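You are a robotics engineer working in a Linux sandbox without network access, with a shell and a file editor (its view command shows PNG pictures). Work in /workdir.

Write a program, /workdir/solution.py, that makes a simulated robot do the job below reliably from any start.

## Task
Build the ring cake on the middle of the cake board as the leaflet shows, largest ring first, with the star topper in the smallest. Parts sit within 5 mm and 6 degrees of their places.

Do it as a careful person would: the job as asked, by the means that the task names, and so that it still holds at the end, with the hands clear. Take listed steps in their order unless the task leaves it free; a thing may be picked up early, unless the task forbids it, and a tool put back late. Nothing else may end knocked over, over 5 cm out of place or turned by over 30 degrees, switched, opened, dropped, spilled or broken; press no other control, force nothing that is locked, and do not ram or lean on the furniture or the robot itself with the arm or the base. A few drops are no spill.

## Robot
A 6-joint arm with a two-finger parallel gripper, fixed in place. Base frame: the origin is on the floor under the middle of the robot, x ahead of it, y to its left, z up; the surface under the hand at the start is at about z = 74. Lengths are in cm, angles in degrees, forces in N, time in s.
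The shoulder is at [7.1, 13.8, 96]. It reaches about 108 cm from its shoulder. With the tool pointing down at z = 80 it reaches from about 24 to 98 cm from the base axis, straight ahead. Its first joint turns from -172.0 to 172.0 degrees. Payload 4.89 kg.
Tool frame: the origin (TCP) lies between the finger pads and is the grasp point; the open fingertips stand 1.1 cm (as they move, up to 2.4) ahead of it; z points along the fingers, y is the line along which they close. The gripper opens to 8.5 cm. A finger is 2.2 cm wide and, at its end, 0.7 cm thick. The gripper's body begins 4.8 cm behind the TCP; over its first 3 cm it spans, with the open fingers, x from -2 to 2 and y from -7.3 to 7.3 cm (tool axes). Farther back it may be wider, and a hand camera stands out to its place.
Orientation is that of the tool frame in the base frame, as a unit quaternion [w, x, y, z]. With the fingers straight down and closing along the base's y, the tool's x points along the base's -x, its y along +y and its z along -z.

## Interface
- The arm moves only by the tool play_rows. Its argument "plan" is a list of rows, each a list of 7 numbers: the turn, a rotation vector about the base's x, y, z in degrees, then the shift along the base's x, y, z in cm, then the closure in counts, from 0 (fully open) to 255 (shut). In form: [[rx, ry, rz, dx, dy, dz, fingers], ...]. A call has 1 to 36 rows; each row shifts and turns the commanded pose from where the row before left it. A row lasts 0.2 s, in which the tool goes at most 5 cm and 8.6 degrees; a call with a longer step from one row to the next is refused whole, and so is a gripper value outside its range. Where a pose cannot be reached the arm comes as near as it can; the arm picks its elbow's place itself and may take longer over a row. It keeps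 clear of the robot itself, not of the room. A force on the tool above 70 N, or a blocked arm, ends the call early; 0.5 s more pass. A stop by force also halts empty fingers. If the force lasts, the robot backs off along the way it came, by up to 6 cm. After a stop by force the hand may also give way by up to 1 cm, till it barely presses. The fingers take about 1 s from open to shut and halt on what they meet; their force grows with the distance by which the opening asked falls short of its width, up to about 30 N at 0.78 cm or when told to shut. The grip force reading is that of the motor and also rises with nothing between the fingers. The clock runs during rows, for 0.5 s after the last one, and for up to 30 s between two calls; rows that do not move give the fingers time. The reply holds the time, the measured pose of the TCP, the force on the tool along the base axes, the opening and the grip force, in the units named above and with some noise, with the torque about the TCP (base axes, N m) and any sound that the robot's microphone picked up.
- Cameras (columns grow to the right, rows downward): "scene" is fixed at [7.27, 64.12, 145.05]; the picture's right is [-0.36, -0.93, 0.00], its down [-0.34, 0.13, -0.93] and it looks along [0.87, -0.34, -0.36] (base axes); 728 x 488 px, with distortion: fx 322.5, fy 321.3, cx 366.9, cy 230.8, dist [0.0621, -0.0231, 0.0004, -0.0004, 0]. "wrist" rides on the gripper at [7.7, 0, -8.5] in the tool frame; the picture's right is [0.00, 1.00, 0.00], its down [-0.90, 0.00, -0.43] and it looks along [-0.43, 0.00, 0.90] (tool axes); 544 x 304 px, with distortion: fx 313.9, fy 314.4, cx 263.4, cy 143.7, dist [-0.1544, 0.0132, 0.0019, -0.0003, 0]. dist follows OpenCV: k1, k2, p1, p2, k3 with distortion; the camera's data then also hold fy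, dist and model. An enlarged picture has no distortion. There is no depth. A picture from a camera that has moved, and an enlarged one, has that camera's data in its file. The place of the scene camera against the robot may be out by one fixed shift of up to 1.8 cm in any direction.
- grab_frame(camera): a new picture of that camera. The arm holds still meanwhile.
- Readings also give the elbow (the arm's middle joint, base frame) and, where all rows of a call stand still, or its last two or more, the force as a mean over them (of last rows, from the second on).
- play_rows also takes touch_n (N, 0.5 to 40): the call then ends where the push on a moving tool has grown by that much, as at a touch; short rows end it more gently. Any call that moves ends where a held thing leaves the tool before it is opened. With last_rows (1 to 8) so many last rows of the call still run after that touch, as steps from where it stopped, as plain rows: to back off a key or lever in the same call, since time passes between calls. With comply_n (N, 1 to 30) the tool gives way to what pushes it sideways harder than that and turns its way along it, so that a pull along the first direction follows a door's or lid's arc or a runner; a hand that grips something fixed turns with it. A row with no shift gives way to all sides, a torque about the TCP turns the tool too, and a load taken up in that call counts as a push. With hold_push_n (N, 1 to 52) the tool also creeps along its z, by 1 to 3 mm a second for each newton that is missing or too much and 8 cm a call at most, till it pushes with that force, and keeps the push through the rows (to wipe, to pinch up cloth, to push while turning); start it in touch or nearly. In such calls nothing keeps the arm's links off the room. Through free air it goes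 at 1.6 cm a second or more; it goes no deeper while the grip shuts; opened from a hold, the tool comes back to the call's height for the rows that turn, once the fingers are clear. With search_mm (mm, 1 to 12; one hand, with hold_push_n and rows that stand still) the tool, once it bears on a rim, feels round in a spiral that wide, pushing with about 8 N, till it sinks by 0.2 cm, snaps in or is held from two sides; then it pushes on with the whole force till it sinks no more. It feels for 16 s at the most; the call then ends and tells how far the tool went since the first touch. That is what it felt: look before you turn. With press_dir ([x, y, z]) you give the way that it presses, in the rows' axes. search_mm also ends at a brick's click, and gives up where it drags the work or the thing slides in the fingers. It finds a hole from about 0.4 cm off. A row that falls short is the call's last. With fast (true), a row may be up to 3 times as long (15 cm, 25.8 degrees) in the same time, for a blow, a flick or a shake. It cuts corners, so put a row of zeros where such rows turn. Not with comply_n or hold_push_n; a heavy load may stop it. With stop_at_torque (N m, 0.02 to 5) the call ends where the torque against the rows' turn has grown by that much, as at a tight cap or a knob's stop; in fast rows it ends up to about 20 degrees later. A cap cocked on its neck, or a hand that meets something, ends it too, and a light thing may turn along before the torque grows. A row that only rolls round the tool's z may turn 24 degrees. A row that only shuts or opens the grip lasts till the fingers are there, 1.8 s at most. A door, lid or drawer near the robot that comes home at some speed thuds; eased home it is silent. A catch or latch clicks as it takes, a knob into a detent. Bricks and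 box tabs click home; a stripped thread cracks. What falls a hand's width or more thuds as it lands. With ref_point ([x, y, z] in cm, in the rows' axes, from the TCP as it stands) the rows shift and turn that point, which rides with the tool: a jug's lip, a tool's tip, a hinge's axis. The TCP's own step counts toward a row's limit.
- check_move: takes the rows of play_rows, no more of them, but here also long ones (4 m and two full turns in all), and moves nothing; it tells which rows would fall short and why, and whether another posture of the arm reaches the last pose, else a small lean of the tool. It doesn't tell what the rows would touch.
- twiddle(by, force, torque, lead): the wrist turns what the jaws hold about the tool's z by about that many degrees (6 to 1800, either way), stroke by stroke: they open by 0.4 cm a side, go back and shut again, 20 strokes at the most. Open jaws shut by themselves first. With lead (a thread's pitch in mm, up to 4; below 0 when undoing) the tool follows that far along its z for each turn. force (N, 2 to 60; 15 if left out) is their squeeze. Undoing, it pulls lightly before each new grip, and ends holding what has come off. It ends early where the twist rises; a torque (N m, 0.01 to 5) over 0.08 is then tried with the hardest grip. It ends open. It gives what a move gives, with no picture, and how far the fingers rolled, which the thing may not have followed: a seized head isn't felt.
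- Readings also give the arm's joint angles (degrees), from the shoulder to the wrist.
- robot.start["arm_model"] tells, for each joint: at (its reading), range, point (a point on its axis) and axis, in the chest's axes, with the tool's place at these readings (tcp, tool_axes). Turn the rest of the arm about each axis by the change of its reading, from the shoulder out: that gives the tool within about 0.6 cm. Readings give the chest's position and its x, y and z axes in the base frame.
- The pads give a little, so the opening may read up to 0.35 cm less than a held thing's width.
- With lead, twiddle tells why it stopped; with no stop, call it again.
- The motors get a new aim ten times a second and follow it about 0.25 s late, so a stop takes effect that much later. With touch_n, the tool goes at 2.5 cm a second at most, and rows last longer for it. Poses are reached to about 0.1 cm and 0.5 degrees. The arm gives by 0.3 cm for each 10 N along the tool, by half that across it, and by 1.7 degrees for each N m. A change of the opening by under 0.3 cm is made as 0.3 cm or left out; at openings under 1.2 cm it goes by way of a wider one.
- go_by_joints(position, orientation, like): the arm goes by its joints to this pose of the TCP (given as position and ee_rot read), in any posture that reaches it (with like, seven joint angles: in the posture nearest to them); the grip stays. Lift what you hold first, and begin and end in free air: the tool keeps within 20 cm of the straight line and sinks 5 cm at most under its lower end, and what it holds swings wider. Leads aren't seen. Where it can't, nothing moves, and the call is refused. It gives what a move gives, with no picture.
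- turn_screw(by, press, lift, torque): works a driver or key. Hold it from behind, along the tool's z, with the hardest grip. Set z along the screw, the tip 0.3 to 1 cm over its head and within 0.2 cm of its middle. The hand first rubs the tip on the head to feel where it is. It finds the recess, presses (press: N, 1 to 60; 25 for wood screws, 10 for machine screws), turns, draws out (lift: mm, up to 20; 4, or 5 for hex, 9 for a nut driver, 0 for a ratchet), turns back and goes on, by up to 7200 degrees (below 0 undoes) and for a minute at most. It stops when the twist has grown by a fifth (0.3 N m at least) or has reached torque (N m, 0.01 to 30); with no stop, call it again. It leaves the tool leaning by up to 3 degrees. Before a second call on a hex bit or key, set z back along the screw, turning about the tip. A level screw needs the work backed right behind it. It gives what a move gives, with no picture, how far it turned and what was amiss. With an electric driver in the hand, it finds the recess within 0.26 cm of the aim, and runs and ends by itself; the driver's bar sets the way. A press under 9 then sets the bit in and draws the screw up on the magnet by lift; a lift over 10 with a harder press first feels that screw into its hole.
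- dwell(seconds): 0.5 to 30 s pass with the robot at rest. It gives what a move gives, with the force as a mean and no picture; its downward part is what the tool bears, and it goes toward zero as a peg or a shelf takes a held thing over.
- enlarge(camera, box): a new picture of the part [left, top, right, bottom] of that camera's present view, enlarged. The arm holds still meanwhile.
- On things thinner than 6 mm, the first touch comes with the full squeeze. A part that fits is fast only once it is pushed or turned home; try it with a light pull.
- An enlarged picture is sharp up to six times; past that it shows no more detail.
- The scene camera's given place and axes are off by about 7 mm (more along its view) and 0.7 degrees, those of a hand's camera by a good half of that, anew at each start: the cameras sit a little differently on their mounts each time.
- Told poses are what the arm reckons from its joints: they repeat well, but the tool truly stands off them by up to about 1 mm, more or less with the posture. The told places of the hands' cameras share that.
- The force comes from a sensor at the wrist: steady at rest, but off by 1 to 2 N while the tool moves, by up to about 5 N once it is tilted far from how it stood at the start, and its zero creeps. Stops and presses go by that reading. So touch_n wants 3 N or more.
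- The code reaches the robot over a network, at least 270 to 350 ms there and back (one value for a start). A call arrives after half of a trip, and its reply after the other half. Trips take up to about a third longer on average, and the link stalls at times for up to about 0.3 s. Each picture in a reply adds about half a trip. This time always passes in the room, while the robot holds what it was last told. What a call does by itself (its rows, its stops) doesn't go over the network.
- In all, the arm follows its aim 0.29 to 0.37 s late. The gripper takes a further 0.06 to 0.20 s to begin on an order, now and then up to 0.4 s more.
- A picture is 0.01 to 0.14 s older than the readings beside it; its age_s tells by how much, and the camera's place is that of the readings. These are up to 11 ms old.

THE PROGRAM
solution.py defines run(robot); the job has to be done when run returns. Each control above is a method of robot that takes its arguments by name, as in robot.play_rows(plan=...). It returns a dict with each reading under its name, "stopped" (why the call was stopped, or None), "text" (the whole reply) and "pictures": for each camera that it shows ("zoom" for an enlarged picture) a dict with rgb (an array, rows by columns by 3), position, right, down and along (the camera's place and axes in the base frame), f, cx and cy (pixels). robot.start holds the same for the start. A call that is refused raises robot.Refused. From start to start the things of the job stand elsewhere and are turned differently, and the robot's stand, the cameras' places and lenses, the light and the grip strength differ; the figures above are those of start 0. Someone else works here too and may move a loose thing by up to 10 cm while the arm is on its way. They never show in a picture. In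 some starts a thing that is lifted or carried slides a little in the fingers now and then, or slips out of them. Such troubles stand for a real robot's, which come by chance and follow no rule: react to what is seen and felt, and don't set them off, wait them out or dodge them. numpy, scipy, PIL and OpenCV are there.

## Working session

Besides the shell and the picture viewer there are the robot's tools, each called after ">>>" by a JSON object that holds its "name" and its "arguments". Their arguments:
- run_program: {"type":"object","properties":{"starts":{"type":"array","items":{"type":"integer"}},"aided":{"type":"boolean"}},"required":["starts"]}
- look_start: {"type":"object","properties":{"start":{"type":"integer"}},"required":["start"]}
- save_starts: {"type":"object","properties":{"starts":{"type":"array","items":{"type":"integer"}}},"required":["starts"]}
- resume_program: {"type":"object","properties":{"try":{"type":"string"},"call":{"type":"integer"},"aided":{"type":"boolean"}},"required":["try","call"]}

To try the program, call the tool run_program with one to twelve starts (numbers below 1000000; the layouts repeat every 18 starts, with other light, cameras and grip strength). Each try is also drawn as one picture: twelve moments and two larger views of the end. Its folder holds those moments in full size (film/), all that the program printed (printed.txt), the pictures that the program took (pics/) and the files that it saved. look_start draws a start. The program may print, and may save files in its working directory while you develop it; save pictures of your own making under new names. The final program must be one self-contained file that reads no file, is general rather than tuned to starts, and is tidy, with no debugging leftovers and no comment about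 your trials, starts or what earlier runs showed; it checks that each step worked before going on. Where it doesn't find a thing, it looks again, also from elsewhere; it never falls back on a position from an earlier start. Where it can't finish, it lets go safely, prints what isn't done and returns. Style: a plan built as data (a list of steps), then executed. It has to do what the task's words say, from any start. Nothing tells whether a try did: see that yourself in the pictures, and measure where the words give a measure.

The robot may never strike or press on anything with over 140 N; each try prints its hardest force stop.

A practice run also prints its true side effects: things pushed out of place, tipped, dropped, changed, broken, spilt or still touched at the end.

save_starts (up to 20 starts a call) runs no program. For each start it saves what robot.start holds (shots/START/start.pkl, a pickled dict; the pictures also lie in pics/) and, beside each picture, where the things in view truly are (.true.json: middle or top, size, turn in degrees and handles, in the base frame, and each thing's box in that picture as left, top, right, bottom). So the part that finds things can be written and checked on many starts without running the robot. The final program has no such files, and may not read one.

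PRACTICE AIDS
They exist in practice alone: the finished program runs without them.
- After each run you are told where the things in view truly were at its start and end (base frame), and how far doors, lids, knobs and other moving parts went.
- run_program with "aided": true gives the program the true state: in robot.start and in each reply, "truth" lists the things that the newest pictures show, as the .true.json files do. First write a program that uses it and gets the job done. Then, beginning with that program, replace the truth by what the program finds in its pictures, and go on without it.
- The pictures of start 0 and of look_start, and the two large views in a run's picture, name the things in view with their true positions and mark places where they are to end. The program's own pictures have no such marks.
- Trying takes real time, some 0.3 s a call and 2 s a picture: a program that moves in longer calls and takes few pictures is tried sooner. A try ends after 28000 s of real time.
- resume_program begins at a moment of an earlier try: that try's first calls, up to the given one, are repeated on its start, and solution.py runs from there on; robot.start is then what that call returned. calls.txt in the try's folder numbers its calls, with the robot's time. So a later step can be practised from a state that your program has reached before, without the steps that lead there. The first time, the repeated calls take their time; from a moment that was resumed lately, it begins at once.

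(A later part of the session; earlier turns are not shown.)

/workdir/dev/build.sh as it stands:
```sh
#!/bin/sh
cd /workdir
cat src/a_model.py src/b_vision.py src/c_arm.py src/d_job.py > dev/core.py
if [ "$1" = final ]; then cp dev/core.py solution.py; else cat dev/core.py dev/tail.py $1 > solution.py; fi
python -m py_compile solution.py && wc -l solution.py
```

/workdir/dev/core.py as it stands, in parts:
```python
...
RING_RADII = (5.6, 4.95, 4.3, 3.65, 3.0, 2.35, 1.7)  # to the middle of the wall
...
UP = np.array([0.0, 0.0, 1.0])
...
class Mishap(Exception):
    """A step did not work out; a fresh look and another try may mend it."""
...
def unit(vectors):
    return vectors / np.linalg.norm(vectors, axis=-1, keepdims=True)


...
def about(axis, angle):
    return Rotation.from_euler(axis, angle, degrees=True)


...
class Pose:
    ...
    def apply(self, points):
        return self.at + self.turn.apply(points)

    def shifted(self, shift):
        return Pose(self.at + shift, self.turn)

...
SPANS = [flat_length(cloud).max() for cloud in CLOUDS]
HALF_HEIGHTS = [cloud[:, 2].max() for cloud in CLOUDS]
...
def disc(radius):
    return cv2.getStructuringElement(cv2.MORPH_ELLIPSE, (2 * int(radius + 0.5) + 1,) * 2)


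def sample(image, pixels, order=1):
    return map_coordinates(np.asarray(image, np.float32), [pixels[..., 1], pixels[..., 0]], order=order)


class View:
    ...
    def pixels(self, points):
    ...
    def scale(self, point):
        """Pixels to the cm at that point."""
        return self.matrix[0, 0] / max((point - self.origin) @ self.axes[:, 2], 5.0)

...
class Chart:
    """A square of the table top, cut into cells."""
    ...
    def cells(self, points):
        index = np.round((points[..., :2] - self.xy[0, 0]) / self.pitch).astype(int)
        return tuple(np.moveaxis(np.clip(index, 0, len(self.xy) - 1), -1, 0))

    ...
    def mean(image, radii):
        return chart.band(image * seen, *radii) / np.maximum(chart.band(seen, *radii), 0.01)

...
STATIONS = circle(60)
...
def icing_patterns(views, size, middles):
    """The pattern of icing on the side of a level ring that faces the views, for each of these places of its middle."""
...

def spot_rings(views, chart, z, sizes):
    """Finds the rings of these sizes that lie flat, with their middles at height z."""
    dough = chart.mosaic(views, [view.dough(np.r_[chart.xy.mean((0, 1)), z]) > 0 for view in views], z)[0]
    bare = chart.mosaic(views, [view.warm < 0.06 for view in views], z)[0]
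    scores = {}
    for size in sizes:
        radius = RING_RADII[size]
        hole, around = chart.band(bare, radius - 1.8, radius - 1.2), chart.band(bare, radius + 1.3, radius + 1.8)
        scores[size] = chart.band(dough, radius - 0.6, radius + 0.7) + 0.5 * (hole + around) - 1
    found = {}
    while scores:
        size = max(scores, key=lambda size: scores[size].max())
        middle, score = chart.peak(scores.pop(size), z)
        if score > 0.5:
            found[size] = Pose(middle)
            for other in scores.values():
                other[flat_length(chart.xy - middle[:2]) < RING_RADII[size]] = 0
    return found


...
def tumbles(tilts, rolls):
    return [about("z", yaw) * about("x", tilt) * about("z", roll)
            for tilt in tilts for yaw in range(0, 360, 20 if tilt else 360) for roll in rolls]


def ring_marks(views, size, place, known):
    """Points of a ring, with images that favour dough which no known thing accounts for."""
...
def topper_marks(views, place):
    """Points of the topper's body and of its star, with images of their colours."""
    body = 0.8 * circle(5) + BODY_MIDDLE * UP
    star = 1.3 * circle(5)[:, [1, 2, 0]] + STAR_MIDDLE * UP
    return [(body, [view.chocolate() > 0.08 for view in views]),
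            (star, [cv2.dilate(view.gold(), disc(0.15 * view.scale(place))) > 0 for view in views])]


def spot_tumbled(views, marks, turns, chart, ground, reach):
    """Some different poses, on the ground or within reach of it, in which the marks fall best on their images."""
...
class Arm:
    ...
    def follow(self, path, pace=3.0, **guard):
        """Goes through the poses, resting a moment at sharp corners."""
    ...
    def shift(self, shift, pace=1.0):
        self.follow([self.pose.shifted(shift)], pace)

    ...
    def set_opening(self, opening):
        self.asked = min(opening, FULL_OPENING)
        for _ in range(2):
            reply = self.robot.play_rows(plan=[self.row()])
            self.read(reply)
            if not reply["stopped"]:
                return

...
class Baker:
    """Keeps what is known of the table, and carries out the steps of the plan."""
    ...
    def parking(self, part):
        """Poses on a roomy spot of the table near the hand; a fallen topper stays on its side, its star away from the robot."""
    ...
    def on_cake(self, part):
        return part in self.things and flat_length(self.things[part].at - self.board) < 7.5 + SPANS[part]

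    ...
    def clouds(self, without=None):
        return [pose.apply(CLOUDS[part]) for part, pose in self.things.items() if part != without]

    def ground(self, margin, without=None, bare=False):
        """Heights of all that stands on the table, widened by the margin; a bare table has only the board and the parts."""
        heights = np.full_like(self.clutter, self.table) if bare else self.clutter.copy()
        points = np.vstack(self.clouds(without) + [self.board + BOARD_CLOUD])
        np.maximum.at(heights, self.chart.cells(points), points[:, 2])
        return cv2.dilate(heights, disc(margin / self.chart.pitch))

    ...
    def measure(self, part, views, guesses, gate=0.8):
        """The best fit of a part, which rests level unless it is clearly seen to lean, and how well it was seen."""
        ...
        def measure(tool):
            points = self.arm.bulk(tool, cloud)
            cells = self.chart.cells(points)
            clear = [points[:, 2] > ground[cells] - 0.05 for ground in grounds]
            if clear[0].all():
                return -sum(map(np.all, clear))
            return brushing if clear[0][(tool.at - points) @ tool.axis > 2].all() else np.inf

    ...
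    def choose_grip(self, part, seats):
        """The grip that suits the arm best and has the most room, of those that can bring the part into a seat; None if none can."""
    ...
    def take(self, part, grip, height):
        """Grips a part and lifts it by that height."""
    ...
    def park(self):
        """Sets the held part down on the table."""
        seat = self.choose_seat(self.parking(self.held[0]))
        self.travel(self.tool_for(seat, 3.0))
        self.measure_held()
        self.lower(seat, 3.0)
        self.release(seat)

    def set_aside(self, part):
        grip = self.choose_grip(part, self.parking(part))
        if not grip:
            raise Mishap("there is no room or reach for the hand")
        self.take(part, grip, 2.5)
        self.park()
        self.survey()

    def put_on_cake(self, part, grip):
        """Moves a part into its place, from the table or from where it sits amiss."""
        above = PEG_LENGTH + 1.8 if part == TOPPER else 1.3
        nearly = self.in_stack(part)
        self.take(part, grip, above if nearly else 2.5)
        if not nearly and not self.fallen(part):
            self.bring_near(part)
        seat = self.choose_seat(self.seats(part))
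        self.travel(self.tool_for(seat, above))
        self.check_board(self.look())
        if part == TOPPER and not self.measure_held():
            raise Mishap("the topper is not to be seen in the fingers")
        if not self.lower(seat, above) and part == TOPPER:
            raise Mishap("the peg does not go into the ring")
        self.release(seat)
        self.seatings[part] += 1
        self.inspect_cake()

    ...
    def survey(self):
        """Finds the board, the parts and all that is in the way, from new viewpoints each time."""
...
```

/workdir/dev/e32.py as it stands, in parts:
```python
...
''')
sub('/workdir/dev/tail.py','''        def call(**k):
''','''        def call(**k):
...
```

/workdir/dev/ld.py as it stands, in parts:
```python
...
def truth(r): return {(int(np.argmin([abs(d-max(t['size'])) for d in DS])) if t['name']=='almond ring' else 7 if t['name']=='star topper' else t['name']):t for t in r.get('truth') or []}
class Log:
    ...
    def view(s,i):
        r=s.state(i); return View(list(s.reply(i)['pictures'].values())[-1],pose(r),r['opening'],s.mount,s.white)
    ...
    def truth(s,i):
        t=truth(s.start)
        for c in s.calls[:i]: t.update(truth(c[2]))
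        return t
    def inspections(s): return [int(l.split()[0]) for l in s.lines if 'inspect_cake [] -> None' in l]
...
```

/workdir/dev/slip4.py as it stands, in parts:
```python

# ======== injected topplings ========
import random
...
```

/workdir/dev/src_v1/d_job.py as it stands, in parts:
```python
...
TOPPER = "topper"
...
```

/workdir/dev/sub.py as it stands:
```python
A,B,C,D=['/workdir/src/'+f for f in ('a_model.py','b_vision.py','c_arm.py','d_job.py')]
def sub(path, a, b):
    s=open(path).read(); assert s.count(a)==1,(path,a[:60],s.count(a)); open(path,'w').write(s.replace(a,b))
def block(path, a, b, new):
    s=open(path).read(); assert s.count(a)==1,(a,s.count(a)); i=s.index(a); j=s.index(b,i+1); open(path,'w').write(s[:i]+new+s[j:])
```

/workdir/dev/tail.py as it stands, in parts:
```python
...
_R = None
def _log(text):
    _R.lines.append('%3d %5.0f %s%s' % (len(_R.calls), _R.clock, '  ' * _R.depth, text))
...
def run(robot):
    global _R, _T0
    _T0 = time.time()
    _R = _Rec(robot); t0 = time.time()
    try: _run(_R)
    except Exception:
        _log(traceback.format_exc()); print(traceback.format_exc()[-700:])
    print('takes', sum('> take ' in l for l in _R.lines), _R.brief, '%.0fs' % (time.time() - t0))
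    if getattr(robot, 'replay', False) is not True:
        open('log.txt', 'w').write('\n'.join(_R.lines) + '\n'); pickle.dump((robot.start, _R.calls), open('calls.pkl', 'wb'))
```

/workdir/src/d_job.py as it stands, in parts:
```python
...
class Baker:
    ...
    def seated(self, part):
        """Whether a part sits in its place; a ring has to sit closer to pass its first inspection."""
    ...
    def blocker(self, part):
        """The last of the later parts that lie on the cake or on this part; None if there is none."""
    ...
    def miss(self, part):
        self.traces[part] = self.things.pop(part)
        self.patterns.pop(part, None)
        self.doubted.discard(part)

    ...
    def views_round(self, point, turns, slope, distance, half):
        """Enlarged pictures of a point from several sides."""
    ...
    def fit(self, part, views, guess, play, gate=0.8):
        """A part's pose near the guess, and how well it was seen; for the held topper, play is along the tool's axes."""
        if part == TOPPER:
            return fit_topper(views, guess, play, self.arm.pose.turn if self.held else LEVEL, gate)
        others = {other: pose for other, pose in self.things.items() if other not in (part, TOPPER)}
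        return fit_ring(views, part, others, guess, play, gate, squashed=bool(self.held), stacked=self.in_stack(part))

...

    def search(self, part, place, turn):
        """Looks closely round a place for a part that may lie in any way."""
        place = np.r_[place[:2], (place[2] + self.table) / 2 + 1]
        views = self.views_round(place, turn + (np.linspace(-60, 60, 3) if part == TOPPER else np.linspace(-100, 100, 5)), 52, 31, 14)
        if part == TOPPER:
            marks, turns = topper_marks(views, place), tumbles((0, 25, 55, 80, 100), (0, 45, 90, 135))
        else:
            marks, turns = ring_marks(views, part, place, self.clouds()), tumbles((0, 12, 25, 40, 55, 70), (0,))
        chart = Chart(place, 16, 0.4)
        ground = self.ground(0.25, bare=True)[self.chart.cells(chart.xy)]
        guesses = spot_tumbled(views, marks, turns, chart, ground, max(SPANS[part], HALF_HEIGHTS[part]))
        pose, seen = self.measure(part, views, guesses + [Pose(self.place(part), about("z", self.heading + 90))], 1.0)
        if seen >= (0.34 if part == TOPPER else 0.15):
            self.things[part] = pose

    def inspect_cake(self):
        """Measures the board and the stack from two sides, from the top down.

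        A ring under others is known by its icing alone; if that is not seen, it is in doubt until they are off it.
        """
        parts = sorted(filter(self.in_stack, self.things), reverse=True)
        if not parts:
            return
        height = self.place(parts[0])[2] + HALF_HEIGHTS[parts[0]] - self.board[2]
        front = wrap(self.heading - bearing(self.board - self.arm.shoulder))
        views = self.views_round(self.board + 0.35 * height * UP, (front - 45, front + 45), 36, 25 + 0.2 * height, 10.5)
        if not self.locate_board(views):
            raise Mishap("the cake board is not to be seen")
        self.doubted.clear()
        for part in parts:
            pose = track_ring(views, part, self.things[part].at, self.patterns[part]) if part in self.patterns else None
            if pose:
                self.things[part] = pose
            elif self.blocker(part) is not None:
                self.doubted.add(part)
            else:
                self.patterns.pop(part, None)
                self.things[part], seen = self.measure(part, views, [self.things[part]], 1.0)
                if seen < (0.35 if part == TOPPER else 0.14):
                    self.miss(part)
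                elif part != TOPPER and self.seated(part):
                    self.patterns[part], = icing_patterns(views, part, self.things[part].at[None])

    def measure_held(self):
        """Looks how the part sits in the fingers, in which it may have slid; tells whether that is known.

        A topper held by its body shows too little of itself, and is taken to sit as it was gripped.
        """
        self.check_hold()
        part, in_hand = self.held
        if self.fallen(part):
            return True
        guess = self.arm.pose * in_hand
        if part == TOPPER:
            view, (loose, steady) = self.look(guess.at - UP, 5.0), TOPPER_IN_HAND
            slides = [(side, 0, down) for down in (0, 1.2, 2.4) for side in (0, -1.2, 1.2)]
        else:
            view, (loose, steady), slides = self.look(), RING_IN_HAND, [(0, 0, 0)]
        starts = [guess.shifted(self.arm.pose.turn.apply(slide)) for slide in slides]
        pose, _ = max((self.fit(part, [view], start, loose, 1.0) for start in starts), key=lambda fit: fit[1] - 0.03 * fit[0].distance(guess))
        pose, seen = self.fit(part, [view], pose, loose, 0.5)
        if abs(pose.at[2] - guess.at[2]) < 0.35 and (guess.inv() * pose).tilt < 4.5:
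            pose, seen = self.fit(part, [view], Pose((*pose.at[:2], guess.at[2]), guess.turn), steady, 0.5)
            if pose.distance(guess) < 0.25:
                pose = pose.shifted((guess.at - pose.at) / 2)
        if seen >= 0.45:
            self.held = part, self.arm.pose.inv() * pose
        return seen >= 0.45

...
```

```bash
cd /workdir/dev && cat > z8.py <<'E'
from ld import *
import glob,os
from multiprocessing import Pool
def bare_share(views,size,ring,h):
    crest=ring.apply(RING_RADII[size]*STATIONS+h*UP); out=[]
    for v in views:
        warm=cv2.morphologyEx(v.warm,cv2.MORPH_CLOSE,disc(0.14*v.scale(ring.at)+0.5)); px=v.pixels(crest)
        out.append((sample(warm,px)<0.06)&(sample(v.clear,px,0)>0))
    return np.mean(out)
def work(run):
    L=Log(run); res=[]
    for i in L.inspections()[:22]:
        zs=[z for z in L.zooms if z<=i][-2:]
        if len(zs)<2 or zs[-1]!=i: continue
        views=[L.view(z) for z in zs]; t=L.truth(i); c=np.array(t['cake board']['centre'])
        there=[k in t and np.linalg.norm(np.array(t[k]['centre'])-(c[0],c[1],75.95+1.5*k))<0.5 for k in range(7)]
        for k in range(7):
            ring=Pose((c[0]+0.07,c[1],75.93+1.5*k))
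            if there[k]: res.append((1,k,run,i,[bare_share(views,k,ring,h) for h in (0.3,0.5)]))
            elif k==0 or there[k-1]: res.append((0,k,run,i,[bare_share(views,k,ring,h) for h in (0.3,0.5)]))
    return res
runs=[os.path.basename(p) for p in sorted(glob.glob('/workdir/runs/026_*')+glob.glob('/workdir/runs/029_start4*'))]
with Pool(4) as p: R=sum(p.map(work,runs),[])
for h in (0,1):
    a=np.array([r[4][h] for r in R if r[0]]); b=np.array([r[4][h] for r in R if not r[0]])
    print(h,'there',len(a),np.percentile(a,[50,95,99,100]).round(3),'gone',len(b),np.percentile(b,[0,5,20,50]).round(3))
print(sorted([(round(r[4][1],2),r[1],r[2],r[3]) for r in R if r[0]],reverse=True)[:6])
print([(round(r[4][1],2),r[1],r[3]) for r in R if not r[0] and r[2]=='029_start40'])
E
python z8.py; cat > z9.py <<'E'
from ld import *
import time
L=Log('029_start40')
class R: start=L.start
for end in (226,358,374,390):
    b=Baker(R); b.board=L.board; b.chart=Chart(b.board,56); b.mount=L.mount; b.heading=0; b.clutter=np.full(b.chart.xy.shape[:2],b.table,np.float32)
    t=L.truth(end); b.things={k:Pose(t[k]['centre']) for k in (0,4,5,6)}
    views=[L.view(z) for z in [z for z in L.zooms if z<=end][-5:]]
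    place=np.array({226:(70,-8,79),358:(79.5,-26,76),374:(79.1,-25.4,76),390:(70,-8,77)}[end],float)
    left=[1,2,3]; t0=time.time()
    while left:
        fits={}
        for part in left:
            marks,turns=ring_marks(views,part,place,b.clouds()),tumbles((0,12,25,40,55,70),(0,))
            chart=Chart(place,16,0.4); ground=b.ground(0.25,bare=True)[b.chart.cells(chart.xy)]
            g=spot_tumbled(views,marks,turns,chart,ground,SPANS[part])
            fits[part]=b.measure(part,views,g+[Pose(b.place(part))],1.0)
        print(end,{k:('%.2f'%f[1],'err %.1f'%np.linalg.norm(f[0].at-t[k]['centre']),'t%.0f'%f[0].tilt) for k,f in fits.items()})
        k=max(fits,key=lambda k:fits[k][1]); left.remove(k)
        if fits[k][1]<0.15: break
        b.things[k]=fits[k][0]
    print('%.0fs'%(time.time()-t0))
E
python z9.py
```

```text
0 there 1133 [0.   0.   0.   0.03] gone 153 [0.   0.   0.22 0.46]
1 there 1133 [0.   0.   0.01 0.03] gone 153 [0.   0.   0.27 0.52]
[(0.03, 6, '029_start45', 720), (0.02, 6, '029_start47', 652), (0.02, 6, '029_start47', 451), (0.02, 6, '029_start45', 849), (0.02, 6, '029_start45', 827), (0.02, 6, '029_start45', 744)]
[(0.0, 0, 44), (0.71, 1, 84), (0.67, 2, 126), (0.47, 3, 157), (0.16, 1, 233), (0.16, 1, 317), (0.17, 1, 397), (0.26, 1, 499), (0.26, 1, 599), (0.27, 1, 663), (0.27, 1, 727), (0.27, 1, 807), (0.27, 1, 871)]
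226 {1: ('0.44', 'err 0.2', 't17'), 2: ('0.19', 'err 10.4', 't14'), 3: ('0.39', 'err 0.2', 't9')}
226 {2: ('0.17', 'err 20.6', 't20'), 3: ('0.39', 'err 0.2', 't9')}
226 {2: ('0.13', 'err 4.3', 't0')}
37s
358 {1: ('0.54', 'err 0.1', 't16'), 2: ('0.64', 'err 0.1', 't9'), 3: ('0.32', 'err 21.2', 't25')}
358 {1: ('0.54', 'err 0.1', 't16'), 3: ('0.24', 'err 11.3', 't34')}
358 {3: ('0.19', 'err 5.0', 't79')}
39s
374 {1: ('0.53', 'err 0.2', 't16'), 2: ('0.65', 'err 0.1', 't9'), 3: ('0.31', 'err 20.3', 't15')}
374 {1: ('0.51', 'err 0.2', 't16'), 3: ('0.24', 'err 11.3', 't33')}
374 {3: ('0.14', 'err 3.9', 't0')}
36s
390 {1: ('0.41', 'err 0.2', 't17'), 2: ('0.21', 'err 10.0', 't14'), 3: ('0.42', 'err 0.1', 't10')}
390 {1: ('0.46', 'err 0.2', 't17'), 2: ('0.23', 'err 10.1', 't13')}
390 {2: ('0.17', 'err 2.5', 't23')}
38s
```

```bash
cd /workdir && cat > dev/e34.py <<'E'
from sub import *
sub(B,'''def spot_rings(views''','''def ring_is_gone(views, size, ring):
    """Whether the board or the table shows where a ring's dough should be."""
    shares = []
    for view in views:
        crest = view.pixels(ring.apply(RING_RADII[size] * STATIONS + 0.5 * UP))
        warm = cv2.morphologyEx(view.warm, cv2.MORPH_CLOSE, disc(0.14 * view.scale(ring.at) + 0.5))
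        shares.append((sample(warm, crest) < 0.06) * sample(view.clear, crest, 0))
    return np.mean(shares) > 0.09


def spot_rings(views''')
block(D,'    def search(self, part, place, turn):','    def inspect_cake','''    def measure_tumbled(self, part, views, place):
        """The best fit of a part that may lie in any way round a place, and how well it was seen."""
        if part == TOPPER:
            marks, turns = topper_marks(views, place), tumbles((0, 25, 55, 80, 100), (0, 45, 90, 135))
        else:
            marks, turns = ring_marks(views, part, place, self.clouds()), tumbles((0, 12, 25, 40, 55, 70), (0,))
        chart = Chart(place, 16, 0.4)
        ground = self.ground(0.25, bare=True)[self.chart.cells(chart.xy)]
        guesses = spot_tumbled(views, marks, turns, chart, ground, max(SPANS[part], HALF_HEIGHTS[part]))
        return self.measure(part, views, guesses + [Pose(self.place(part), about("z", self.heading + 90))], 1.0)

    def search(self, part, place, turn):
        """Looks closely round a place for a missing part.

        Missing rings could be taken for one another, so all of them are tried, and the best seen is settled first.
        """
        place = np.r_[place[:2], (place[2] + self.table) / 2 + 1]
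        if part == TOPPER:
            wanted, turns, least = {TOPPER}, np.linspace(-60, 60, 3), 0.34
        else:
            wanted, turns = set(range(TOPPER)) - set(self.things), np.linspace(-100, 100, 5)
            least = 0.15 if len(wanted) == 1 else 0.3
        views = self.views_round(place, turn + turns, 52, 31, 14)
        while wanted:
            best, pose, seen = max(((each, *self.measure_tumbled(each, views, place)) for each in wanted), key=lambda fit: fit[2])
            if seen < least:
                return
            self.things[best] = pose
            wanted.remove(best)

''')
block(D,'''            if pose:
                self.things[part] = pose
            elif''','    def measure_held','''            if pose:
                self.things[part] = pose
                continue
            covered, seen = self.blocker(part) is not None, 1.0
            if not covered:
                self.patterns.pop(part, None)
                self.things[part], seen = self.measure(part, views, [self.things[part]], 1.0)
            if seen < 0.35 if part == TOPPER else seen < 0.14 or ring_is_gone(views, part, self.things[part]):
                self.miss(part)
            elif covered:
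                self.doubted.add(part)
            elif part != TOPPER and self.seated(part):
                self.patterns[part], = icing_patterns(views, part, self.things[part].at[None])
        if not all(part in self.things for part in parts):
            raise Mishap("a part has left the stack")

''')
E
cat > dev/slip5.py <<'E'

# ======== injected sweeps ========
import random
_lower = Baker.lower
_bring = Baker.bring_near
def _b(b, part):
    _bring(b, part)
    rng = b.__dict__.setdefault('rng', random.Random(int(b.robot.start['pictures']['wrist']['rgb'].sum())))
    when = b.__dict__.setdefault('when', {rng.choice((2, 3, 4)), rng.choice((5, 6))})
    if part not in when: return
    when.remove(part); arm = b.arm
    n = rng.choice((1, 2, 2)); middle = arm.pose * b.held[1]
    z = b.place(part - n)[2] + 0.25
    arm.shift((z - middle.at[2]) * UP)
    way = unit((b.board - middle.at) * (1, 1, 0))
    b.clutter_safe = True
    try: arm.follow([arm.pose.shifted((b.board - middle.at) * (1, 1, 0) + rng.uniform(-3, 1) * way)], rng.choice((1.5, 2.5, 3.5)))
    except Mishap: pass
    arm.set_opening(arm.opening + 1.2); arm.shift(3 * UP); arm.squeeze = 0
    b.robot.grab_frame(camera='scene'); bd = _R.truth['cake board']['centre']
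    _log('INJECT'); _R.brief.append('SWEEP ' + ' '.join('%d:r%.0ft%s' % (k, np.hypot(*np.subtract(_R.truth[k]['centre'], bd)[:2]), _R.truth[k].get('tilt')) for k in range(max(0, part - 3), part + 1)))
    m = Mishap('injected'); m.seen = 1
    raise m
Baker.bring_near = _b
E
cd dev && python e34.py && ./build.sh dev/slip5.py && sed -n '/def inspect_cake/,/def measure_held/p' ../src/d_job.py | head -40
```

```text
1515 solution.py
    def inspect_cake(self):
        """Measures the board and the stack from two sides, from the top down.

        A ring under others is known by its icing alone; if that is not seen, it is in doubt until they are off it.
        """
        parts = sorted(filter(self.in_stack, self.things), reverse=True)
        if not parts:
            return
        height = self.place(parts[0])[2] + HALF_HEIGHTS[parts[0]] - self.board[2]
        front = wrap(self.heading - bearing(self.board - self.arm.shoulder))
        views = self.views_round(self.board + 0.35 * height * UP, (front - 45, front + 45), 36, 25 + 0.2 * height, 10.5)
        if not self.locate_board(views):
            raise Mishap("the cake board is not to be seen")
        self.doubted.clear()
        for part in parts:
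            pose = track_ring(views, part, self.things[part].at, self.patterns[part]) if part in self.patterns else None
            if pose:
                self.things[part] = pose
                continue
            covered, seen = self.blocker(part) is not None, 1.0
            if not covered:
                self.patterns.pop(part, None)
                self.things[part], seen = self.measure(part, views, [self.things[part]], 1.0)
            if seen < 0.35 if part == TOPPER else seen < 0.14 or ring_is_gone(views, part, self.things[part]):
                self.miss(part)
            elif covered:
                self.doubted.add(part)
            elif part != TOPPER and self.seated(part):
                self.patterns[part], = icing_patterns(views, part, self.things[part].at[None])
        if not all(part in self.things for part in parts):
            raise Mishap("a part has left the stack")

    def measure_held(self):
```

>>> {"name": "run_program", "arguments": {"starts": [48,49,50,52,54,57,58,60], "aided": true}}

```text
start 48: the program ran to its end; ended at 2048 s after 1013 calls; force stops 0; side effects: none; picture: runs/033_start48/film.png
truly, at the start (base frame, cm): cake board middle [82.3, -16.9, 74.6], turned -90.0 degrees; almond ring middle [86.9, 5.3, 74.7], turned 1.0 degrees; almond ring middle [85.9, -39.6, 74.7], turned 24.0 degrees; almond ring middle [64.9, -35.0, 74.7], turned 71.0 degrees; almond ring middle [66.6, -2.5, 74.7], turned 0.0 degrees; almond ring middle [63.0, -21.0, 74.7], turned 124.0 degrees; almond ring middle [70.8, 11.8, 74.7], turned 153.0 degrees; almond ring middle [62.0, -11.5, 74.7], turned -174.0 degrees; star topper middle [66.0, -48.4, 78.0], turned 133.0 degrees
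truly, at the end (base frame, cm): cake board middle [78.6, -22.7, 74.6], turned -90.0 degrees; almond ring middle [78.9, -22.8, 75.9], turned 1.0 degrees; almond ring middle [78.7, -22.8, 77.4], turned -14.0 degrees; almond ring middle [80.2, -28.9, 77.7], turned 50.0 degrees; almond ring middle [81.8, -34.6, 76.9], turned -18.0 degrees; almond ring middle [84.2, -36.5, 74.7], turned 127.0 degrees; almond ring middle [78.7, -22.5, 75.9], turned 155.0 degrees; almond ring middle [62.0, -11.5, 74.7], turned -174.0 degrees; star topper middle [66.0, -48.4, 78.0], turned 133.0 degrees; topper rest middle [74.5, -45.2, 74.8], turned 0.0 degrees; leaflet middle [109.7, -21.3, 87.3], turned -90.0 degrees
truly, parts that move: brown carton back wall turns from 90 (shut) to 0 (open) degrees: 178 at the start, 178 to 178 on the way, 178 at the end; brown carton back bottom flap turns from 90 (shut) to 0 (open) degrees: 0 at the start, 0 to 0 on the way, 0 at the end; brown carton back top flap turns from 90 (shut) to 0 (open) degrees: 0 at the start, 0 to 0 on the way, 0 at the end
ey
    self.search(part, place, shift[3])
    ~~~~~~~~~~~^^^^^^^^^^^^^^^^^^^^^^^
  File "solution.py", line 1462, in g
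    try: r = f(*a, **k)
             ~^^^^^^^^^
  File "solution.py", line 1016, in search
    views = self.views_round(place, turn + turns, 52, 31, 14)
  File "solution.py", line 949, in views_round
    self.arm.set_opening(FULL_OPENING)
    ~~~~~~~~~~~~~~~~~~~~^^^^^^^^^^^^^^
  File "solution.py", line 736, in set_opening
    reply = self.robot.play_rows(plan=[self.row()])
  File "solution.py", line 1442, in call
    if time.time() - _T0 > 2700: raise RuntimeError('dev time cap')
                                 ^^^^^^^^^^^^^^^^^^^^^^^^^^^^^^^^^^
RuntimeError: dev time cap

takes 10 ['calibrate@22:the board was not seen to stay in place', 'SWEEP 0:r0t0 1:r11t16 2:r0t11', 'inspect_cake@215:a part has left the stack', 'inspect_cake@336:a part has left the stack', 'SWEEP 2:r6t38 3:r12t9 4:r15t0 5:r0t0', 'inspect_cake@684:a part has left the stack', 'set_aside[5]@764:there is no room or reach for the hand', 'set_aside[5]@844:there is no room or reach for the hand', 'set_aside[5]@908:there is no room or reach for the hand', 'set_aside[5]@972:there is no room or reach for the hand'] 2745s

start 49: the program ran to its end; ended at 2164 s after 1064 calls; force stops 0; side effects: none; picture: runs/033_start49/film.png
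truly, at the start (base frame, cm): cake board middle [71.4, -12.4, 74.6], turned -96.0 degrees; almond ring middle [74.5, 8.0, 74.7], turned -7.0 degrees; almond ring middle [75.7, -35.4, 74.7], turned 45.0 degrees; almond ring middle [58.0, -30.5, 74.7], turned 62.0 degrees; almond ring middle [60.7, 3.7, 74.7], turned 89.0 degrees; almond ring middle [53.0, -16.0, 74.7], turned 124.0 degrees; almond ring middle [60.3, 16.8, 74.7], turned 76.0 degrees; almond ring middle [49.4, -6.4, 74.7], turned -174.0 degrees; star topper middle [50.5, -44.0, 78.0], turned -74.0 degrees; red tape gun middle [65.4, 30.0, 76.9], turned 0.0 degrees; brown carton right bottom flap middle [54.8, 49.0, 74.4], turned to -0.0 degrees (shut 90.0, open 0.0); brown carton right wall middle [63.0, 49.0, 74.4], turned to 2.0 degrees (shut 90.0, open 0.0); brown carton back bottom flap middle [54.4, 52.5, 75.1], turned to 0.0 degrees (shut 90.0, open 0.0); brown carton back wall middle [63.0, 52.5, 75.1], turned to 178.0 degrees (shut 90.0, open 0.0); brown carton right top flap middle [71.2, 49.0, 74.4], turned to -0.0 degrees (shut 90.0, open 0.0); brown carton back top flap middle [71.6, 52.5, 75.1], turned to 0.0 degrees (shut 90.0, open 0.0)
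truly, at the end (base frame, cm): cake board middle [71.4, -12.4, 74.6], turned -96.0 degrees; almond ring middle [71.4, -12.3, 75.9], turned -6.0 degrees; almond ring middle [71.4, -12.4, 77.4], turned 46.0 degrees; almond ring middle [71.5, -12.8, 78.9], turned 70.0 degrees; almond ring middle [74.8, -20.2, 77.6], turned 94.0 degrees; almond ring middle [76.7, -25.5, 76.0], turned 135.0 degrees; almond ring middle [71.5, -12.5, 75.9], turned 87.0 degrees; almond ring middle [49.4, -6.4, 74.7], turned -174.0 degrees; star topper middle [50.5, -44.0, 78.0], turned -74.0 degrees; leaflet middle [100.7, -6.8, 87.3], turned -87.0 degrees; topper rest middle [64.5, -40.2, 74.8], turned 0.0 degrees
truly, parts that move: brown carton right bottom flap turns from 90 (shut) to 0 (open) degrees: -0 at the start, -0 to -0 on the way, -0 at the end; brown carton right wall turns from 90 (shut) to 0 (open) degrees: 2 at the start, 2 to 2 on the way, 2 at the end; brown carton back bottom flap turns from 90 (shut) to 0 (open) degrees: 0 at the start, 0 to 0 on the way, 0 at the end; brown carton back wall turns from 90 (shut) to 0 (open) degrees: 178 at the start, 178 to 178 on the way, 178 at the end; brown carton right top flap turns from 90 (shut) to 0 (open) degrees: -0 at the start, -0 to -0 on the way, -0 at the end; brown carton back top flap turns from 90 (shut) to 0 (open) degrees: 0 at the start, 0 to 0 on the way, 0 at the end
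ey
    self.search(part, place, shift[3])
    ~~~~~~~~~~~^^^^^^^^^^^^^^^^^^^^^^^
  File "solution.py", line 1462, in g
    try: r = f(*a, **k)
             ~^^^^^^^^^
  File "solution.py", line 1016, in search
    views = self.views_round(place, turn + turns, 52, 31, 14)
  File "solution.py", line 949, in views_round
    self.arm.set_opening(FULL_OPENING)
    ~~~~~~~~~~~~~~~~~~~~^^^^^^^^^^^^^^
  File "solution.py", line 736, in set_opening
    reply = self.robot.play_rows(plan=[self.row()])
  File "solution.py", line 1442, in call
    if time.time() - _T0 > 2700: raise RuntimeError('dev time cap')
                                 ^^^^^^^^^^^^^^^^^^^^^^^^^^^^^^^^^^
RuntimeError: dev time cap

takes 10 ['SWEEP 0:r0t0 1:r0t0 2:r7t33 3:r2t0', 'inspect_cake@235:a part has left the stack', 'build[3]@299:the part is not to be seen', 'SWEEP 2:r0t0 3:r9t43 4:r14t19 5:r0t0', 'inspect_cake@703:a part has left the stack', 'set_aside[5]@767:there is no room or reach for the hand', 'set_aside[5]@847:there is no room or reach for the hand', 'set_aside[5]@927:there is no room or reach for the hand', 'set_aside[5]@1007:there is no room or reach for the hand'] 2735s

start 50: the program ran to its end; ended at 1717 s after 880 calls; force stops 0; side effects: none; picture: runs/033_start50/film.png
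truly, at the start (base frame, cm): cake board middle [71.1, -7.4, 74.6], turned -84.0 degrees; almond ring middle [75.3, 11.7, 74.7], turned 3.0 degrees; almond ring middle [73.5, -26.5, 74.7], turned 31.0 degrees; almond ring middle [58.0, -25.5, 74.7], turned 62.0 degrees; almond ring middle [58.0, 8.5, 74.7], turned 93.0 degrees; almond ring middle [54.4, -11.0, 74.7], turned 125.0 degrees; almond ring middle [52.6, 17.3, 74.7], turned 176.0 degrees; almond ring middle [53.0, -1.2, 74.7], turned -173.0 degrees; star topper middle [62.8, -43.9, 78.0], turned 120.0 degrees; topper rest middle [64.5, -35.2, 74.8], turned 0.0 degrees
truly, at the end (base frame, cm): cake board middle [71.1, -7.4, 74.6], turned -84.0 degrees; almond ring middle [71.1, -7.4, 75.9], turned 2.0 degrees; almond ring middle [71.2, -7.4, 77.4], turned 29.0 degrees; almond ring middle [71.3, -7.4, 78.9], turned 113.0 degrees; almond ring middle [71.0, -7.1, 75.9], turned 92.0 degrees; almond ring middle [54.4, -11.0, 74.7], turned 125.0 degrees; almond ring middle [52.6, 17.3, 74.7], turned 176.0 degrees; almond ring middle [53.0, -1.2, 74.7], turned -173.0 degrees; star topper middle [62.8, -43.9, 78.0], turned 120.0 degrees; leaflet middle [94.3, 0.3, 87.3], turned -90.0 degrees
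truly, parts that move: brown carton back top flap turns from 90 (shut) to 0 (open) degrees: 0 at the start, 0 to 0 on the way, 0 at the end; brown carton back wall turns from 90 (shut) to 0 (open) degrees: 178 at the start, 178 to 178 on the way, 178 at the end; brown carton back bottom flap turns from 90 (shut) to 0 (open) degrees: 0 at the start, 0 to 0 on the way, 0 at the end; brown carton right bottom flap turns from 90 (shut) to 0 (open) degrees: -0 at the start, -0 to -0 on the way, -0 at the end; brown carton right wall turns from 90 (shut) to 0 (open) degrees: 2 at the start, 2 to 2 on the way, 2 at the end; brown carton right top flap turns from 90 (shut) to 0 (open) degrees: -0 at the start, -0 to -0 on the way, -0 at the end
Could not stack ring 4: the part is not to be seen. Not done: stack ring 4; stack ring 5; stack ring 6; stack ring 7; set the star topper; take the hand away.
takes 9 ['check_part[1]@94:the part is not where it was', 'SWEEP 0:r0t0 1:r10t16 2:r20t11 3:r0t0', 'inspect_cake@269:a part has left the stack', 'build[3]@486:the part is not to be seen', 'pinch[2.05]@570:the fingers found nothing to hold', 'build[3]@618:the part is not to be seen', 'build[3]@666:the part is not to be seen', 'build[3]@730:the part is not to be seen', 'build[3]@778:the part is not to be seen', 'build[3]@826:the part is not to be seen', 'build[3]@874:the part is not to be seen'] 2024s

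start 52: the program ran to its end; ended at 1564 s after 807 calls; force stops 0; side effects: none; picture: runs/033_start52/film.png
truly, at the start (base frame, cm): cake board middle [70.7, -12.3, 74.6], turned -90.0 degrees; almond ring middle [75.6, 7.8, 74.7], turned 6.0 degrees; almond ring middle [73.5, -31.4, 74.7], turned 24.0 degrees; almond ring middle [58.0, -30.5, 74.7], turned 62.0 degrees; almond ring middle [61.8, 2.9, 74.7], turned 86.0 degrees; almond ring middle [53.0, -16.0, 74.7], turned 124.0 degrees; almond ring middle [59.6, 17.3, 74.7], turned 147.0 degrees; almond ring middle [50.6, -1.4, 74.7], turned -153.0 degrees; star topper middle [68.5, -47.4, 78.0], turned -114.0 degrees; topper rest middle [64.5, -40.2, 74.8], turned 0.0 degrees
truly, at the end (base frame, cm): cake board middle [66.4, -17.0, 74.6], turned -90.0 degrees; almond ring middle [66.4, -16.8, 75.9], turned 9.0 degrees; almond ring middle [66.5, -17.0, 77.4], turned 42.0 degrees; almond ring middle [71.1, -36.5, 74.7], turned 65.0 degrees; almond ring middle [66.5, -16.7, 75.9], turned 89.0 degrees; almond ring middle [53.0, -16.0, 74.7], turned 124.0 degrees; almond ring middle [59.6, 17.3, 74.7], turned 147.0 degrees; almond ring middle [50.6, -1.4, 74.7], turned -153.0 degrees; star topper middle [68.5, -47.4, 78.0], turned -114.0 degrees; leaflet middle [96.2, -13.1, 87.3], turned -95.0 degrees; topper rest middle [64.5, -40.2, 74.8], turned 0.0 degrees
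Could not stack ring 4: there is no room or reach for the hand. Not done: stack ring 4; stack ring 5; stack ring 6; stack ring 7; set the star topper; take the hand away.
takes 9 ['calibrate@22:the board was not seen to stay in place', 'SWEEP 0:r0t0 1:r10t16 2:r20t10 3:r0t21', 'inspect_cake@239:a part has left the stack', 'play@423:stopped in row 5: the held thing left th', 'set_aside[2]@474:there is no room or reach for the hand', 'set_aside[2]@522:there is no room or reach for the hand', 'check_part[3]@573:the part is not where it was', 'pinch[2.05]@657:the fingers found nothing to hold', 'set_aside[2]@705:there is no room or reach for the hand', 'set_aside[2]@753:there is no room or reach for the hand', 'set_aside[2]@801:there is no room or reach for the hand'] 1779s

start 54: the program ran to its end; ended at 2229 s after 1188 calls; force stops 0; side effects: none; picture: runs/033_start54/film.png
truly, at the start (base frame, cm): cake board middle [75.0, -18.0, 74.6], turned -90.0 degrees; almond ring middle [80.9, 4.3, 74.7], turned -9.0 degrees; almond ring middle [79.7, -38.6, 74.7], turned 17.0 degrees; almond ring middle [63.0, -35.5, 74.7], turned 62.0 degrees; almond ring middle [63.0, -1.5, 74.7], turned 93.0 degrees; almond ring middle [58.9, -20.9, 74.7], turned 109.0 degrees; almond ring middle [67.6, 12.0, 74.7], turned 166.0 degrees; almond ring middle [61.1, -10.7, 74.7], turned -176.0 degrees; star topper middle [73.1, -53.5, 78.0], turned 98.0 degrees; red tape gun middle [70.4, 25.0, 76.9], turned 0.0 degrees
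truly, at the end (base frame, cm): cake board middle [75.1, -17.9, 74.6], turned -90.0 degrees; almond ring middle [75.0, -17.9, 75.9], turned -8.0 degrees; almond ring middle [75.1, -17.9, 77.4], turned 1.0 degrees; almond ring middle [75.1, -18.0, 78.9], turned 43.0 degrees; almond ring middle [75.1, -18.0, 80.4], turned 92.0 degrees; almond ring middle [75.1, -18.0, 81.9], turned 20.0 degrees; almond ring middle [75.3, -17.8, 83.4], turned -54.0 degrees; star topper middle [73.1, -53.5, 78.0], turned 98.0 degrees; leaflet middle [103.7, -21.3, 87.3], turned -98.0 degrees; topper rest middle [69.5, -45.2, 74.8], turned 0.0 degrees; red tape gun middle [70.4, 25.0, 76.9], turned 0.0 degrees
truly, parts that move: brown carton right bottom flap turns from 90 (shut) to 0 (open) degrees: -0 at the start, -0 to -0 on the way, -0 at the end; brown carton right wall turns from 90 (shut) to 0 (open) degrees: 2 at the start, 2 to 2 on the way, 2 at the end; brown carton back top flap turns from 90 (shut) to 0 (open) degrees: 0 at the start, 0 to 0 on the way, 0 at the end; brown carton back wall turns from 90 (shut) to 0 (open) degrees: 178 at the start, 178 to 178 on the way, 178 at the end; brown carton back bottom flap turns from 90 (shut) to 0 (open) degrees: 0 at the start, 0 to 0 on the way, 0 at the end
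^^^^^^^^^^^^^^
  File "solution.py", line 1462, in g
    try: r = f(*a, **k)
             ~^^^^^^^^^
  File "solution.py", line 1189, in take
    arm.pinch(grip.width, grip.force)
    ~~~~~~~~~^^^^^^^^^^^^^^^^^^^^^^^^
  File "solution.py", line 1462, in g
    try: r = f(*a, **k)
             ~^^^^^^^^^
  File "solution.py", line 749, in pinch
    self.set_opening(aim)
    ~~~~~~~~~~~~~~~~^^^^^
  File "solution.py", line 736, in set_opening
    reply = self.robot.play_rows(plan=[self.row()])
  File "solution.py", line 1442, in call
    if time.time() - _T0 > 2700: raise RuntimeError('dev time cap')
                                 ^^^^^^^^^^^^^^^^^^^^^^^^^^^^^^^^^^
RuntimeError: dev time cap

takes 17 ['SWEEP 0:r1t0 1:r12t14 2:r0t11', 'inspect_cake@208:a part has left the stack', 'SWEEP 3:r0t0 4:r11t176 5:r13t180 6:r2t0', 'inspect_cake@683:a part has left the stack', 'build[6]@780:the part is not to be seen', 'build[6]@859:the part is not to be seen', 'set_aside[6]@907:there is no room or reach for the hand', 'build[6]@955:the part is not to be seen', 'pinch[5.35]@1041:the fingers found nothing to hold', 'pinch[5.35]@1133:the fingers found nothing to hold'] 2701s

start 57: the program ran to its end; ended at 1963 s after 1002 calls; force stops 0; side effects: none; picture: runs/033_start57/film.png
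truly, at the start (base frame, cm): cake board middle [40.3, -58.7, 74.6], turned -135.0 degrees; almond ring middle [61.4, -50.3, 74.7], turned -50.0 degrees; almond ring middle [31.5, -80.0, 74.7], turned -28.0 degrees; almond ring middle [19.0, -62.2, 74.7], turned 23.0 degrees; almond ring middle [44.8, -38.8, 74.7], turned 51.0 degrees; almond ring middle [26.2, -48.8, 74.7], turned 79.0 degrees; almond ring middle [53.5, -32.0, 74.7], turned 53.0 degrees; almond ring middle [32.4, -37.5, 74.7], turned 139.0 degrees; star topper middle [9.8, -77.7, 78.0], turned 178.0 degrees; topper rest middle [17.2, -74.0, 74.8], turned -45.0 degrees
truly, at the end (base frame, cm): cake board middle [40.3, -58.7, 74.6], turned -135.0 degrees; almond ring middle [40.4, -58.8, 75.9], turned -51.0 degrees; almond ring middle [40.3, -58.7, 77.4], turned -26.0 degrees; almond ring middle [45.9, -62.4, 77.5], turned 17.0 degrees; almond ring middle [53.5, -67.1, 74.7], turned 68.0 degrees; almond ring middle [40.3, -58.7, 75.9], turned 82.0 degrees; almond ring middle [53.5, -32.0, 74.7], turned 53.0 degrees; almond ring middle [32.4, -37.5, 74.7], turned 139.0 degrees; star topper middle [9.8, -77.7, 78.0], turned 178.0 degrees
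truly, parts that move: brown carton right bottom flap turns from 90 (shut) to 0 (open) degrees: -0 at the start, -0 to -0 on the way, -0 at the end; brown carton right wall turns from 90 (shut) to 0 (open) degrees: 2 at the start, 2 to 2 on the way, 2 at the end
Could not stack ring 5: there is no room or reach for the hand. Not done: stack ring 5; stack ring 6; stack ring 7; set the star topper; take the hand away.
takes 9 ['check_part[1]@85:the part is not where it was', 'play@176:stopped in row 5: the held thing left th', 'play@273:stopped in row 9: the held thing left th', 'SWEEP 1:r0t0 2:r7t37 3:r16t0 4:r1t26', 'inspect_cake@432:a part has left the stack', 'pinch[2.1]@516:the fingers found nothing to hold', 'set_aside[4]@580:there is no room or reach for the hand', 'set_aside[4]@660:there is no room or reach for the hand', 'set_aside[4]@724:there is no room or reach for the hand', 'set_aside[4]@788:there is no room or reach for the hand', 'set_aside[4]@852:there is no room or reach for the hand', 'set_aside[4]@916:there is no room or reach for the hand', 'set_aside[4]@996:there is no room or reach for the hand'] 2390s

start 58: the program ran to its end; ended at 2312 s after 1198 calls; force stops 0; side effects: none; picture: runs/033_start58/film.png
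truly, at the start (base frame, cm): cake board middle [70.0, -8.0, 74.6], turned -90.0 degrees; almond ring middle [73.5, 12.7, 74.7], turned -7.0 degrees; almond ring middle [74.1, -27.7, 74.7], turned 33.0 degrees; almond ring middle [58.0, -25.5, 74.7], turned 62.0 degrees; almond ring middle [58.5, 10.6, 74.7], turned 93.0 degrees; almond ring middle [53.0, -11.0, 74.7], turned 124.0 degrees; almond ring middle [60.0, 22.2, 74.7], turned -172.0 degrees; almond ring middle [55.4, 0.2, 74.7], turned -144.0 degrees; star topper middle [67.1, -41.9, 78.0], turned -161.0 degrees; topper rest middle [64.5, -35.2, 74.8], turned 0.0 degrees
truly, at the end (base frame, cm): 
truly, parts that move: brown carton back top flap turns from 90 (shut) to 0 (open) degrees: 0 at the start, 0 to 0 on the way, 0 at the end; brown carton back wall turns from 90 (shut) to 0 (open) degrees: 178 at the start, 178 to 178 on the way, 178 at the end; brown carton back bottom flap turns from 90 (shut) to 0 (open) degrees: 0 at the start, 0 to 0 on the way, 0 at the end; brown carton right wall turns from 90 (shut) to 0 (open) degrees: 2 at the start, 2 to 2 on the way, 2 at the end; brown carton right bottom flap turns from 90 (shut) to 0 (open) degrees: -0 at the start, -0 to -0 on the way, -0 at the end; brown carton right top flap turns from 90 (shut) to 0 (open) degrees: -0 at the start, -0 to -0 on the way, -0 at the end
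^^^^^^^^^^^
  File "solution.py", line 1462, in g
    try: r = f(*a, **k)
             ~^^^^^^^^^
  File "solution.py", line 1016, in search
    views = self.views_round(place, turn + turns, 52, 31, 14)
  File "solution.py", line 953, in views_round
    views.append(self.look(point, half))
                 ~~~~~~~~~^^^^^^^^^^^^^
  File "solution.py", line 930, in look
    picture = self.robot.grab_frame(camera="wrist")["pictures"]["wrist"]
              ~~~~~~~~~~~~~~~~~~~~~^^^^^^^^^^^^^^^^
  File "solution.py", line 1442, in call
    if time.time() - _T0 > 2700: raise RuntimeError('dev time cap')
                                 ^^^^^^^^^^^^^^^^^^^^^^^^^^^^^^^^^^
RuntimeError: dev time cap

takes 17 ['check_part[0]@47:the part is not where it was', 'SWEEP 0:r0t0 1:r7t19 2:r17t10 3:r2t18', 'inspect_cake@256:a part has left the stack', 'pinch[2.05]@422:the fingers found nothing to hold', 'SWEEP 3:r0t0 4:r7t79 5:r13t157 6:r1t0', 'inspect_cake@922:a part has left the stack', 'build[6]@986:the part is not to be seen', 'set_aside[6]@1050:there is no room or reach for the hand', 'set_aside[4]@1098:there is no room or reach for the hand', 'set_aside[4]@1146:there is no room or reach for the hand'] 2701s

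start 60: the program ran to its end; ended at 2306 s after 1109 calls; force stops 0; side effects: none; picture: runs/033_start60/film.png
truly, at the start (base frame, cm): cake board middle [79.1, -11.9, 74.6], turned -88.0 degrees; almond ring middle [83.8, 10.6, 74.7], turned 1.0 degrees; almond ring middle [83.5, -31.5, 74.7], turned 31.0 degrees; almond ring middle [68.0, -30.5, 74.7], turned 62.0 degrees; almond ring middle [65.4, 4.9, 74.7], turned 89.0 degrees; almond ring middle [63.0, -16.0, 74.7], turned 124.0 degrees; almond ring middle [65.0, 16.0, 74.7], turned 88.0 degrees; almond ring middle [65.5, -5.4, 74.7], turned -161.0 degrees; star topper middle [66.2, -45.6, 78.0], turned -71.0 degrees; topper rest middle [74.5, -40.2, 74.8], turned 0.0 degrees
truly, at the end (base frame, cm): cake board middle [79.9, -10.8, 74.6], turned -88.0 degrees; almond ring middle [79.8, -10.6, 75.9], turned -26.0 degrees; almond ring middle [79.9, -10.9, 77.5], turned -11.0 degrees; almond ring middle [79.9, -10.8, 78.9], turned 63.0 degrees; almond ring middle [83.8, -18.0, 77.6], turned 88.0 degrees; almond ring middle [87.7, -24.2, 74.7], turned 139.0 degrees; almond ring middle [79.8, -11.1, 75.9], turned 84.0 degrees; almond ring middle [65.5, -5.4, 74.7], turned -161.0 degrees; star topper middle [66.2, -45.6, 78.0], turned -71.0 degrees; topper rest middle [74.5, -40.2, 74.8], turned 0.0 degrees; leaflet middle [106.6, -14.4, 87.3], turned -82.0 degrees
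truly, parts that move: brown carton right bottom flap turns from 90 (shut) to 0 (open) degrees: -0 at the start, -0 to -0 on the way, -0 at the end; brown carton right wall turns from 90 (shut) to 0 (open) degrees: 2 at the start, 2 to 2 on the way, 2 at the end; brown carton right top flap turns from 90 (shut) to 0 (open) degrees: -0 at the start, -0 to -0 on the way, -0 at the end; brown carton back top flap turns from 90 (shut) to 0 (open) degrees: 0 at the start, 0 to 0 on the way, 0 at the end; brown carton back wall turns from 90 (shut) to 0 (open) degrees: 178 at the start, 178 to 178 on the way, 178 at the end; brown carton back bottom flap turns from 90 (shut) to 0 (open) degrees: 0 at the start, 0 to 0 on the way, 0 at the end
ey
    self.search(part, place, shift[3])
    ~~~~~~~~~~~^^^^^^^^^^^^^^^^^^^^^^^
  File "solution.py", line 1462, in g
    try: r = f(*a, **k)
             ~^^^^^^^^^
  File "solution.py", line 1016, in search
    views = self.views_round(place, turn + turns, 52, 31, 14)
  File "solution.py", line 949, in views_round
    self.arm.set_opening(FULL_OPENING)
    ~~~~~~~~~~~~~~~~~~~~^^^^^^^^^^^^^^
  File "solution.py", line 736, in set_opening
    reply = self.robot.play_rows(plan=[self.row()])
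  File "solution.py", line 1442, in call
    if time.time() - _T0 > 2700: raise RuntimeError('dev time cap')
                                 ^^^^^^^^^^^^^^^^^^^^^^^^^^^^^^^^^^
RuntimeError: dev time cap

takes 13 ['SWEEP 0:r11t7 1:r11t7 2:r1t0', 'inspect_cake@201:a part has left the stack', 'play@428:stopped in row 8: the held thing left th', 'check_hold@431:the part slipped out of the fingers', 'SWEEP 2:r1t0 3:r8t50 4:r16t0 5:r1t37', 'inspect_cake@710:a part has left the stack', 'build[5]@812:the part is not to be seen', 'set_aside[5]@876:there is no room or reach for the hand', 'set_aside[5]@940:there is no room or reach for the hand', 'set_aside[5]@1004:there is no room or reach for the hand', 'set_aside[5]@1068:there is no room or reach for the hand'] 2722s
```

```bash
cd /workdir && cat > dev/e35.py <<'E'
from sub import *
block(D,'    def set_aside(self, part):','    def put_on_cake','''    def set_aside(self, part):
        """Moves a part to a free spot; if it is hemmed in on the cake, the last part there that can be gripped goes first."""
        neighbours = sorted(filter(self.on_cake, self.things), reverse=True) if self.on_cake(part) else []
        for each in (part, *neighbours):
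            if grip := self.choose_grip(each, self.parking(each)):
                self.take(each, grip, 2.5)
                self.park()
                self.survey()
                return
        raise Mishap("there is no room or reach for the hand")

''')
sub('/workdir/dev/slip5.py',"{rng.choice((2, 3, 4)), rng.choice((5, 6))}","{rng.choice((3, 4, 4, 5, 5, 6))}")
sub('/workdir/dev/slip5.py',"rng.choice((1, 2, 2))","rng.choice((1, 2, 2, 2))")
sub('/workdir/dev/tail.py',"> 2700","> 3600")
sub('/workdir/dev/tail.py',"print(traceback.format_exc()[-700:])","print(traceback.format_exc()[-250:])")
E
cd dev && python e35.py && ./build.sh dev/slip5.py
```

```text
1518 solution.py
```

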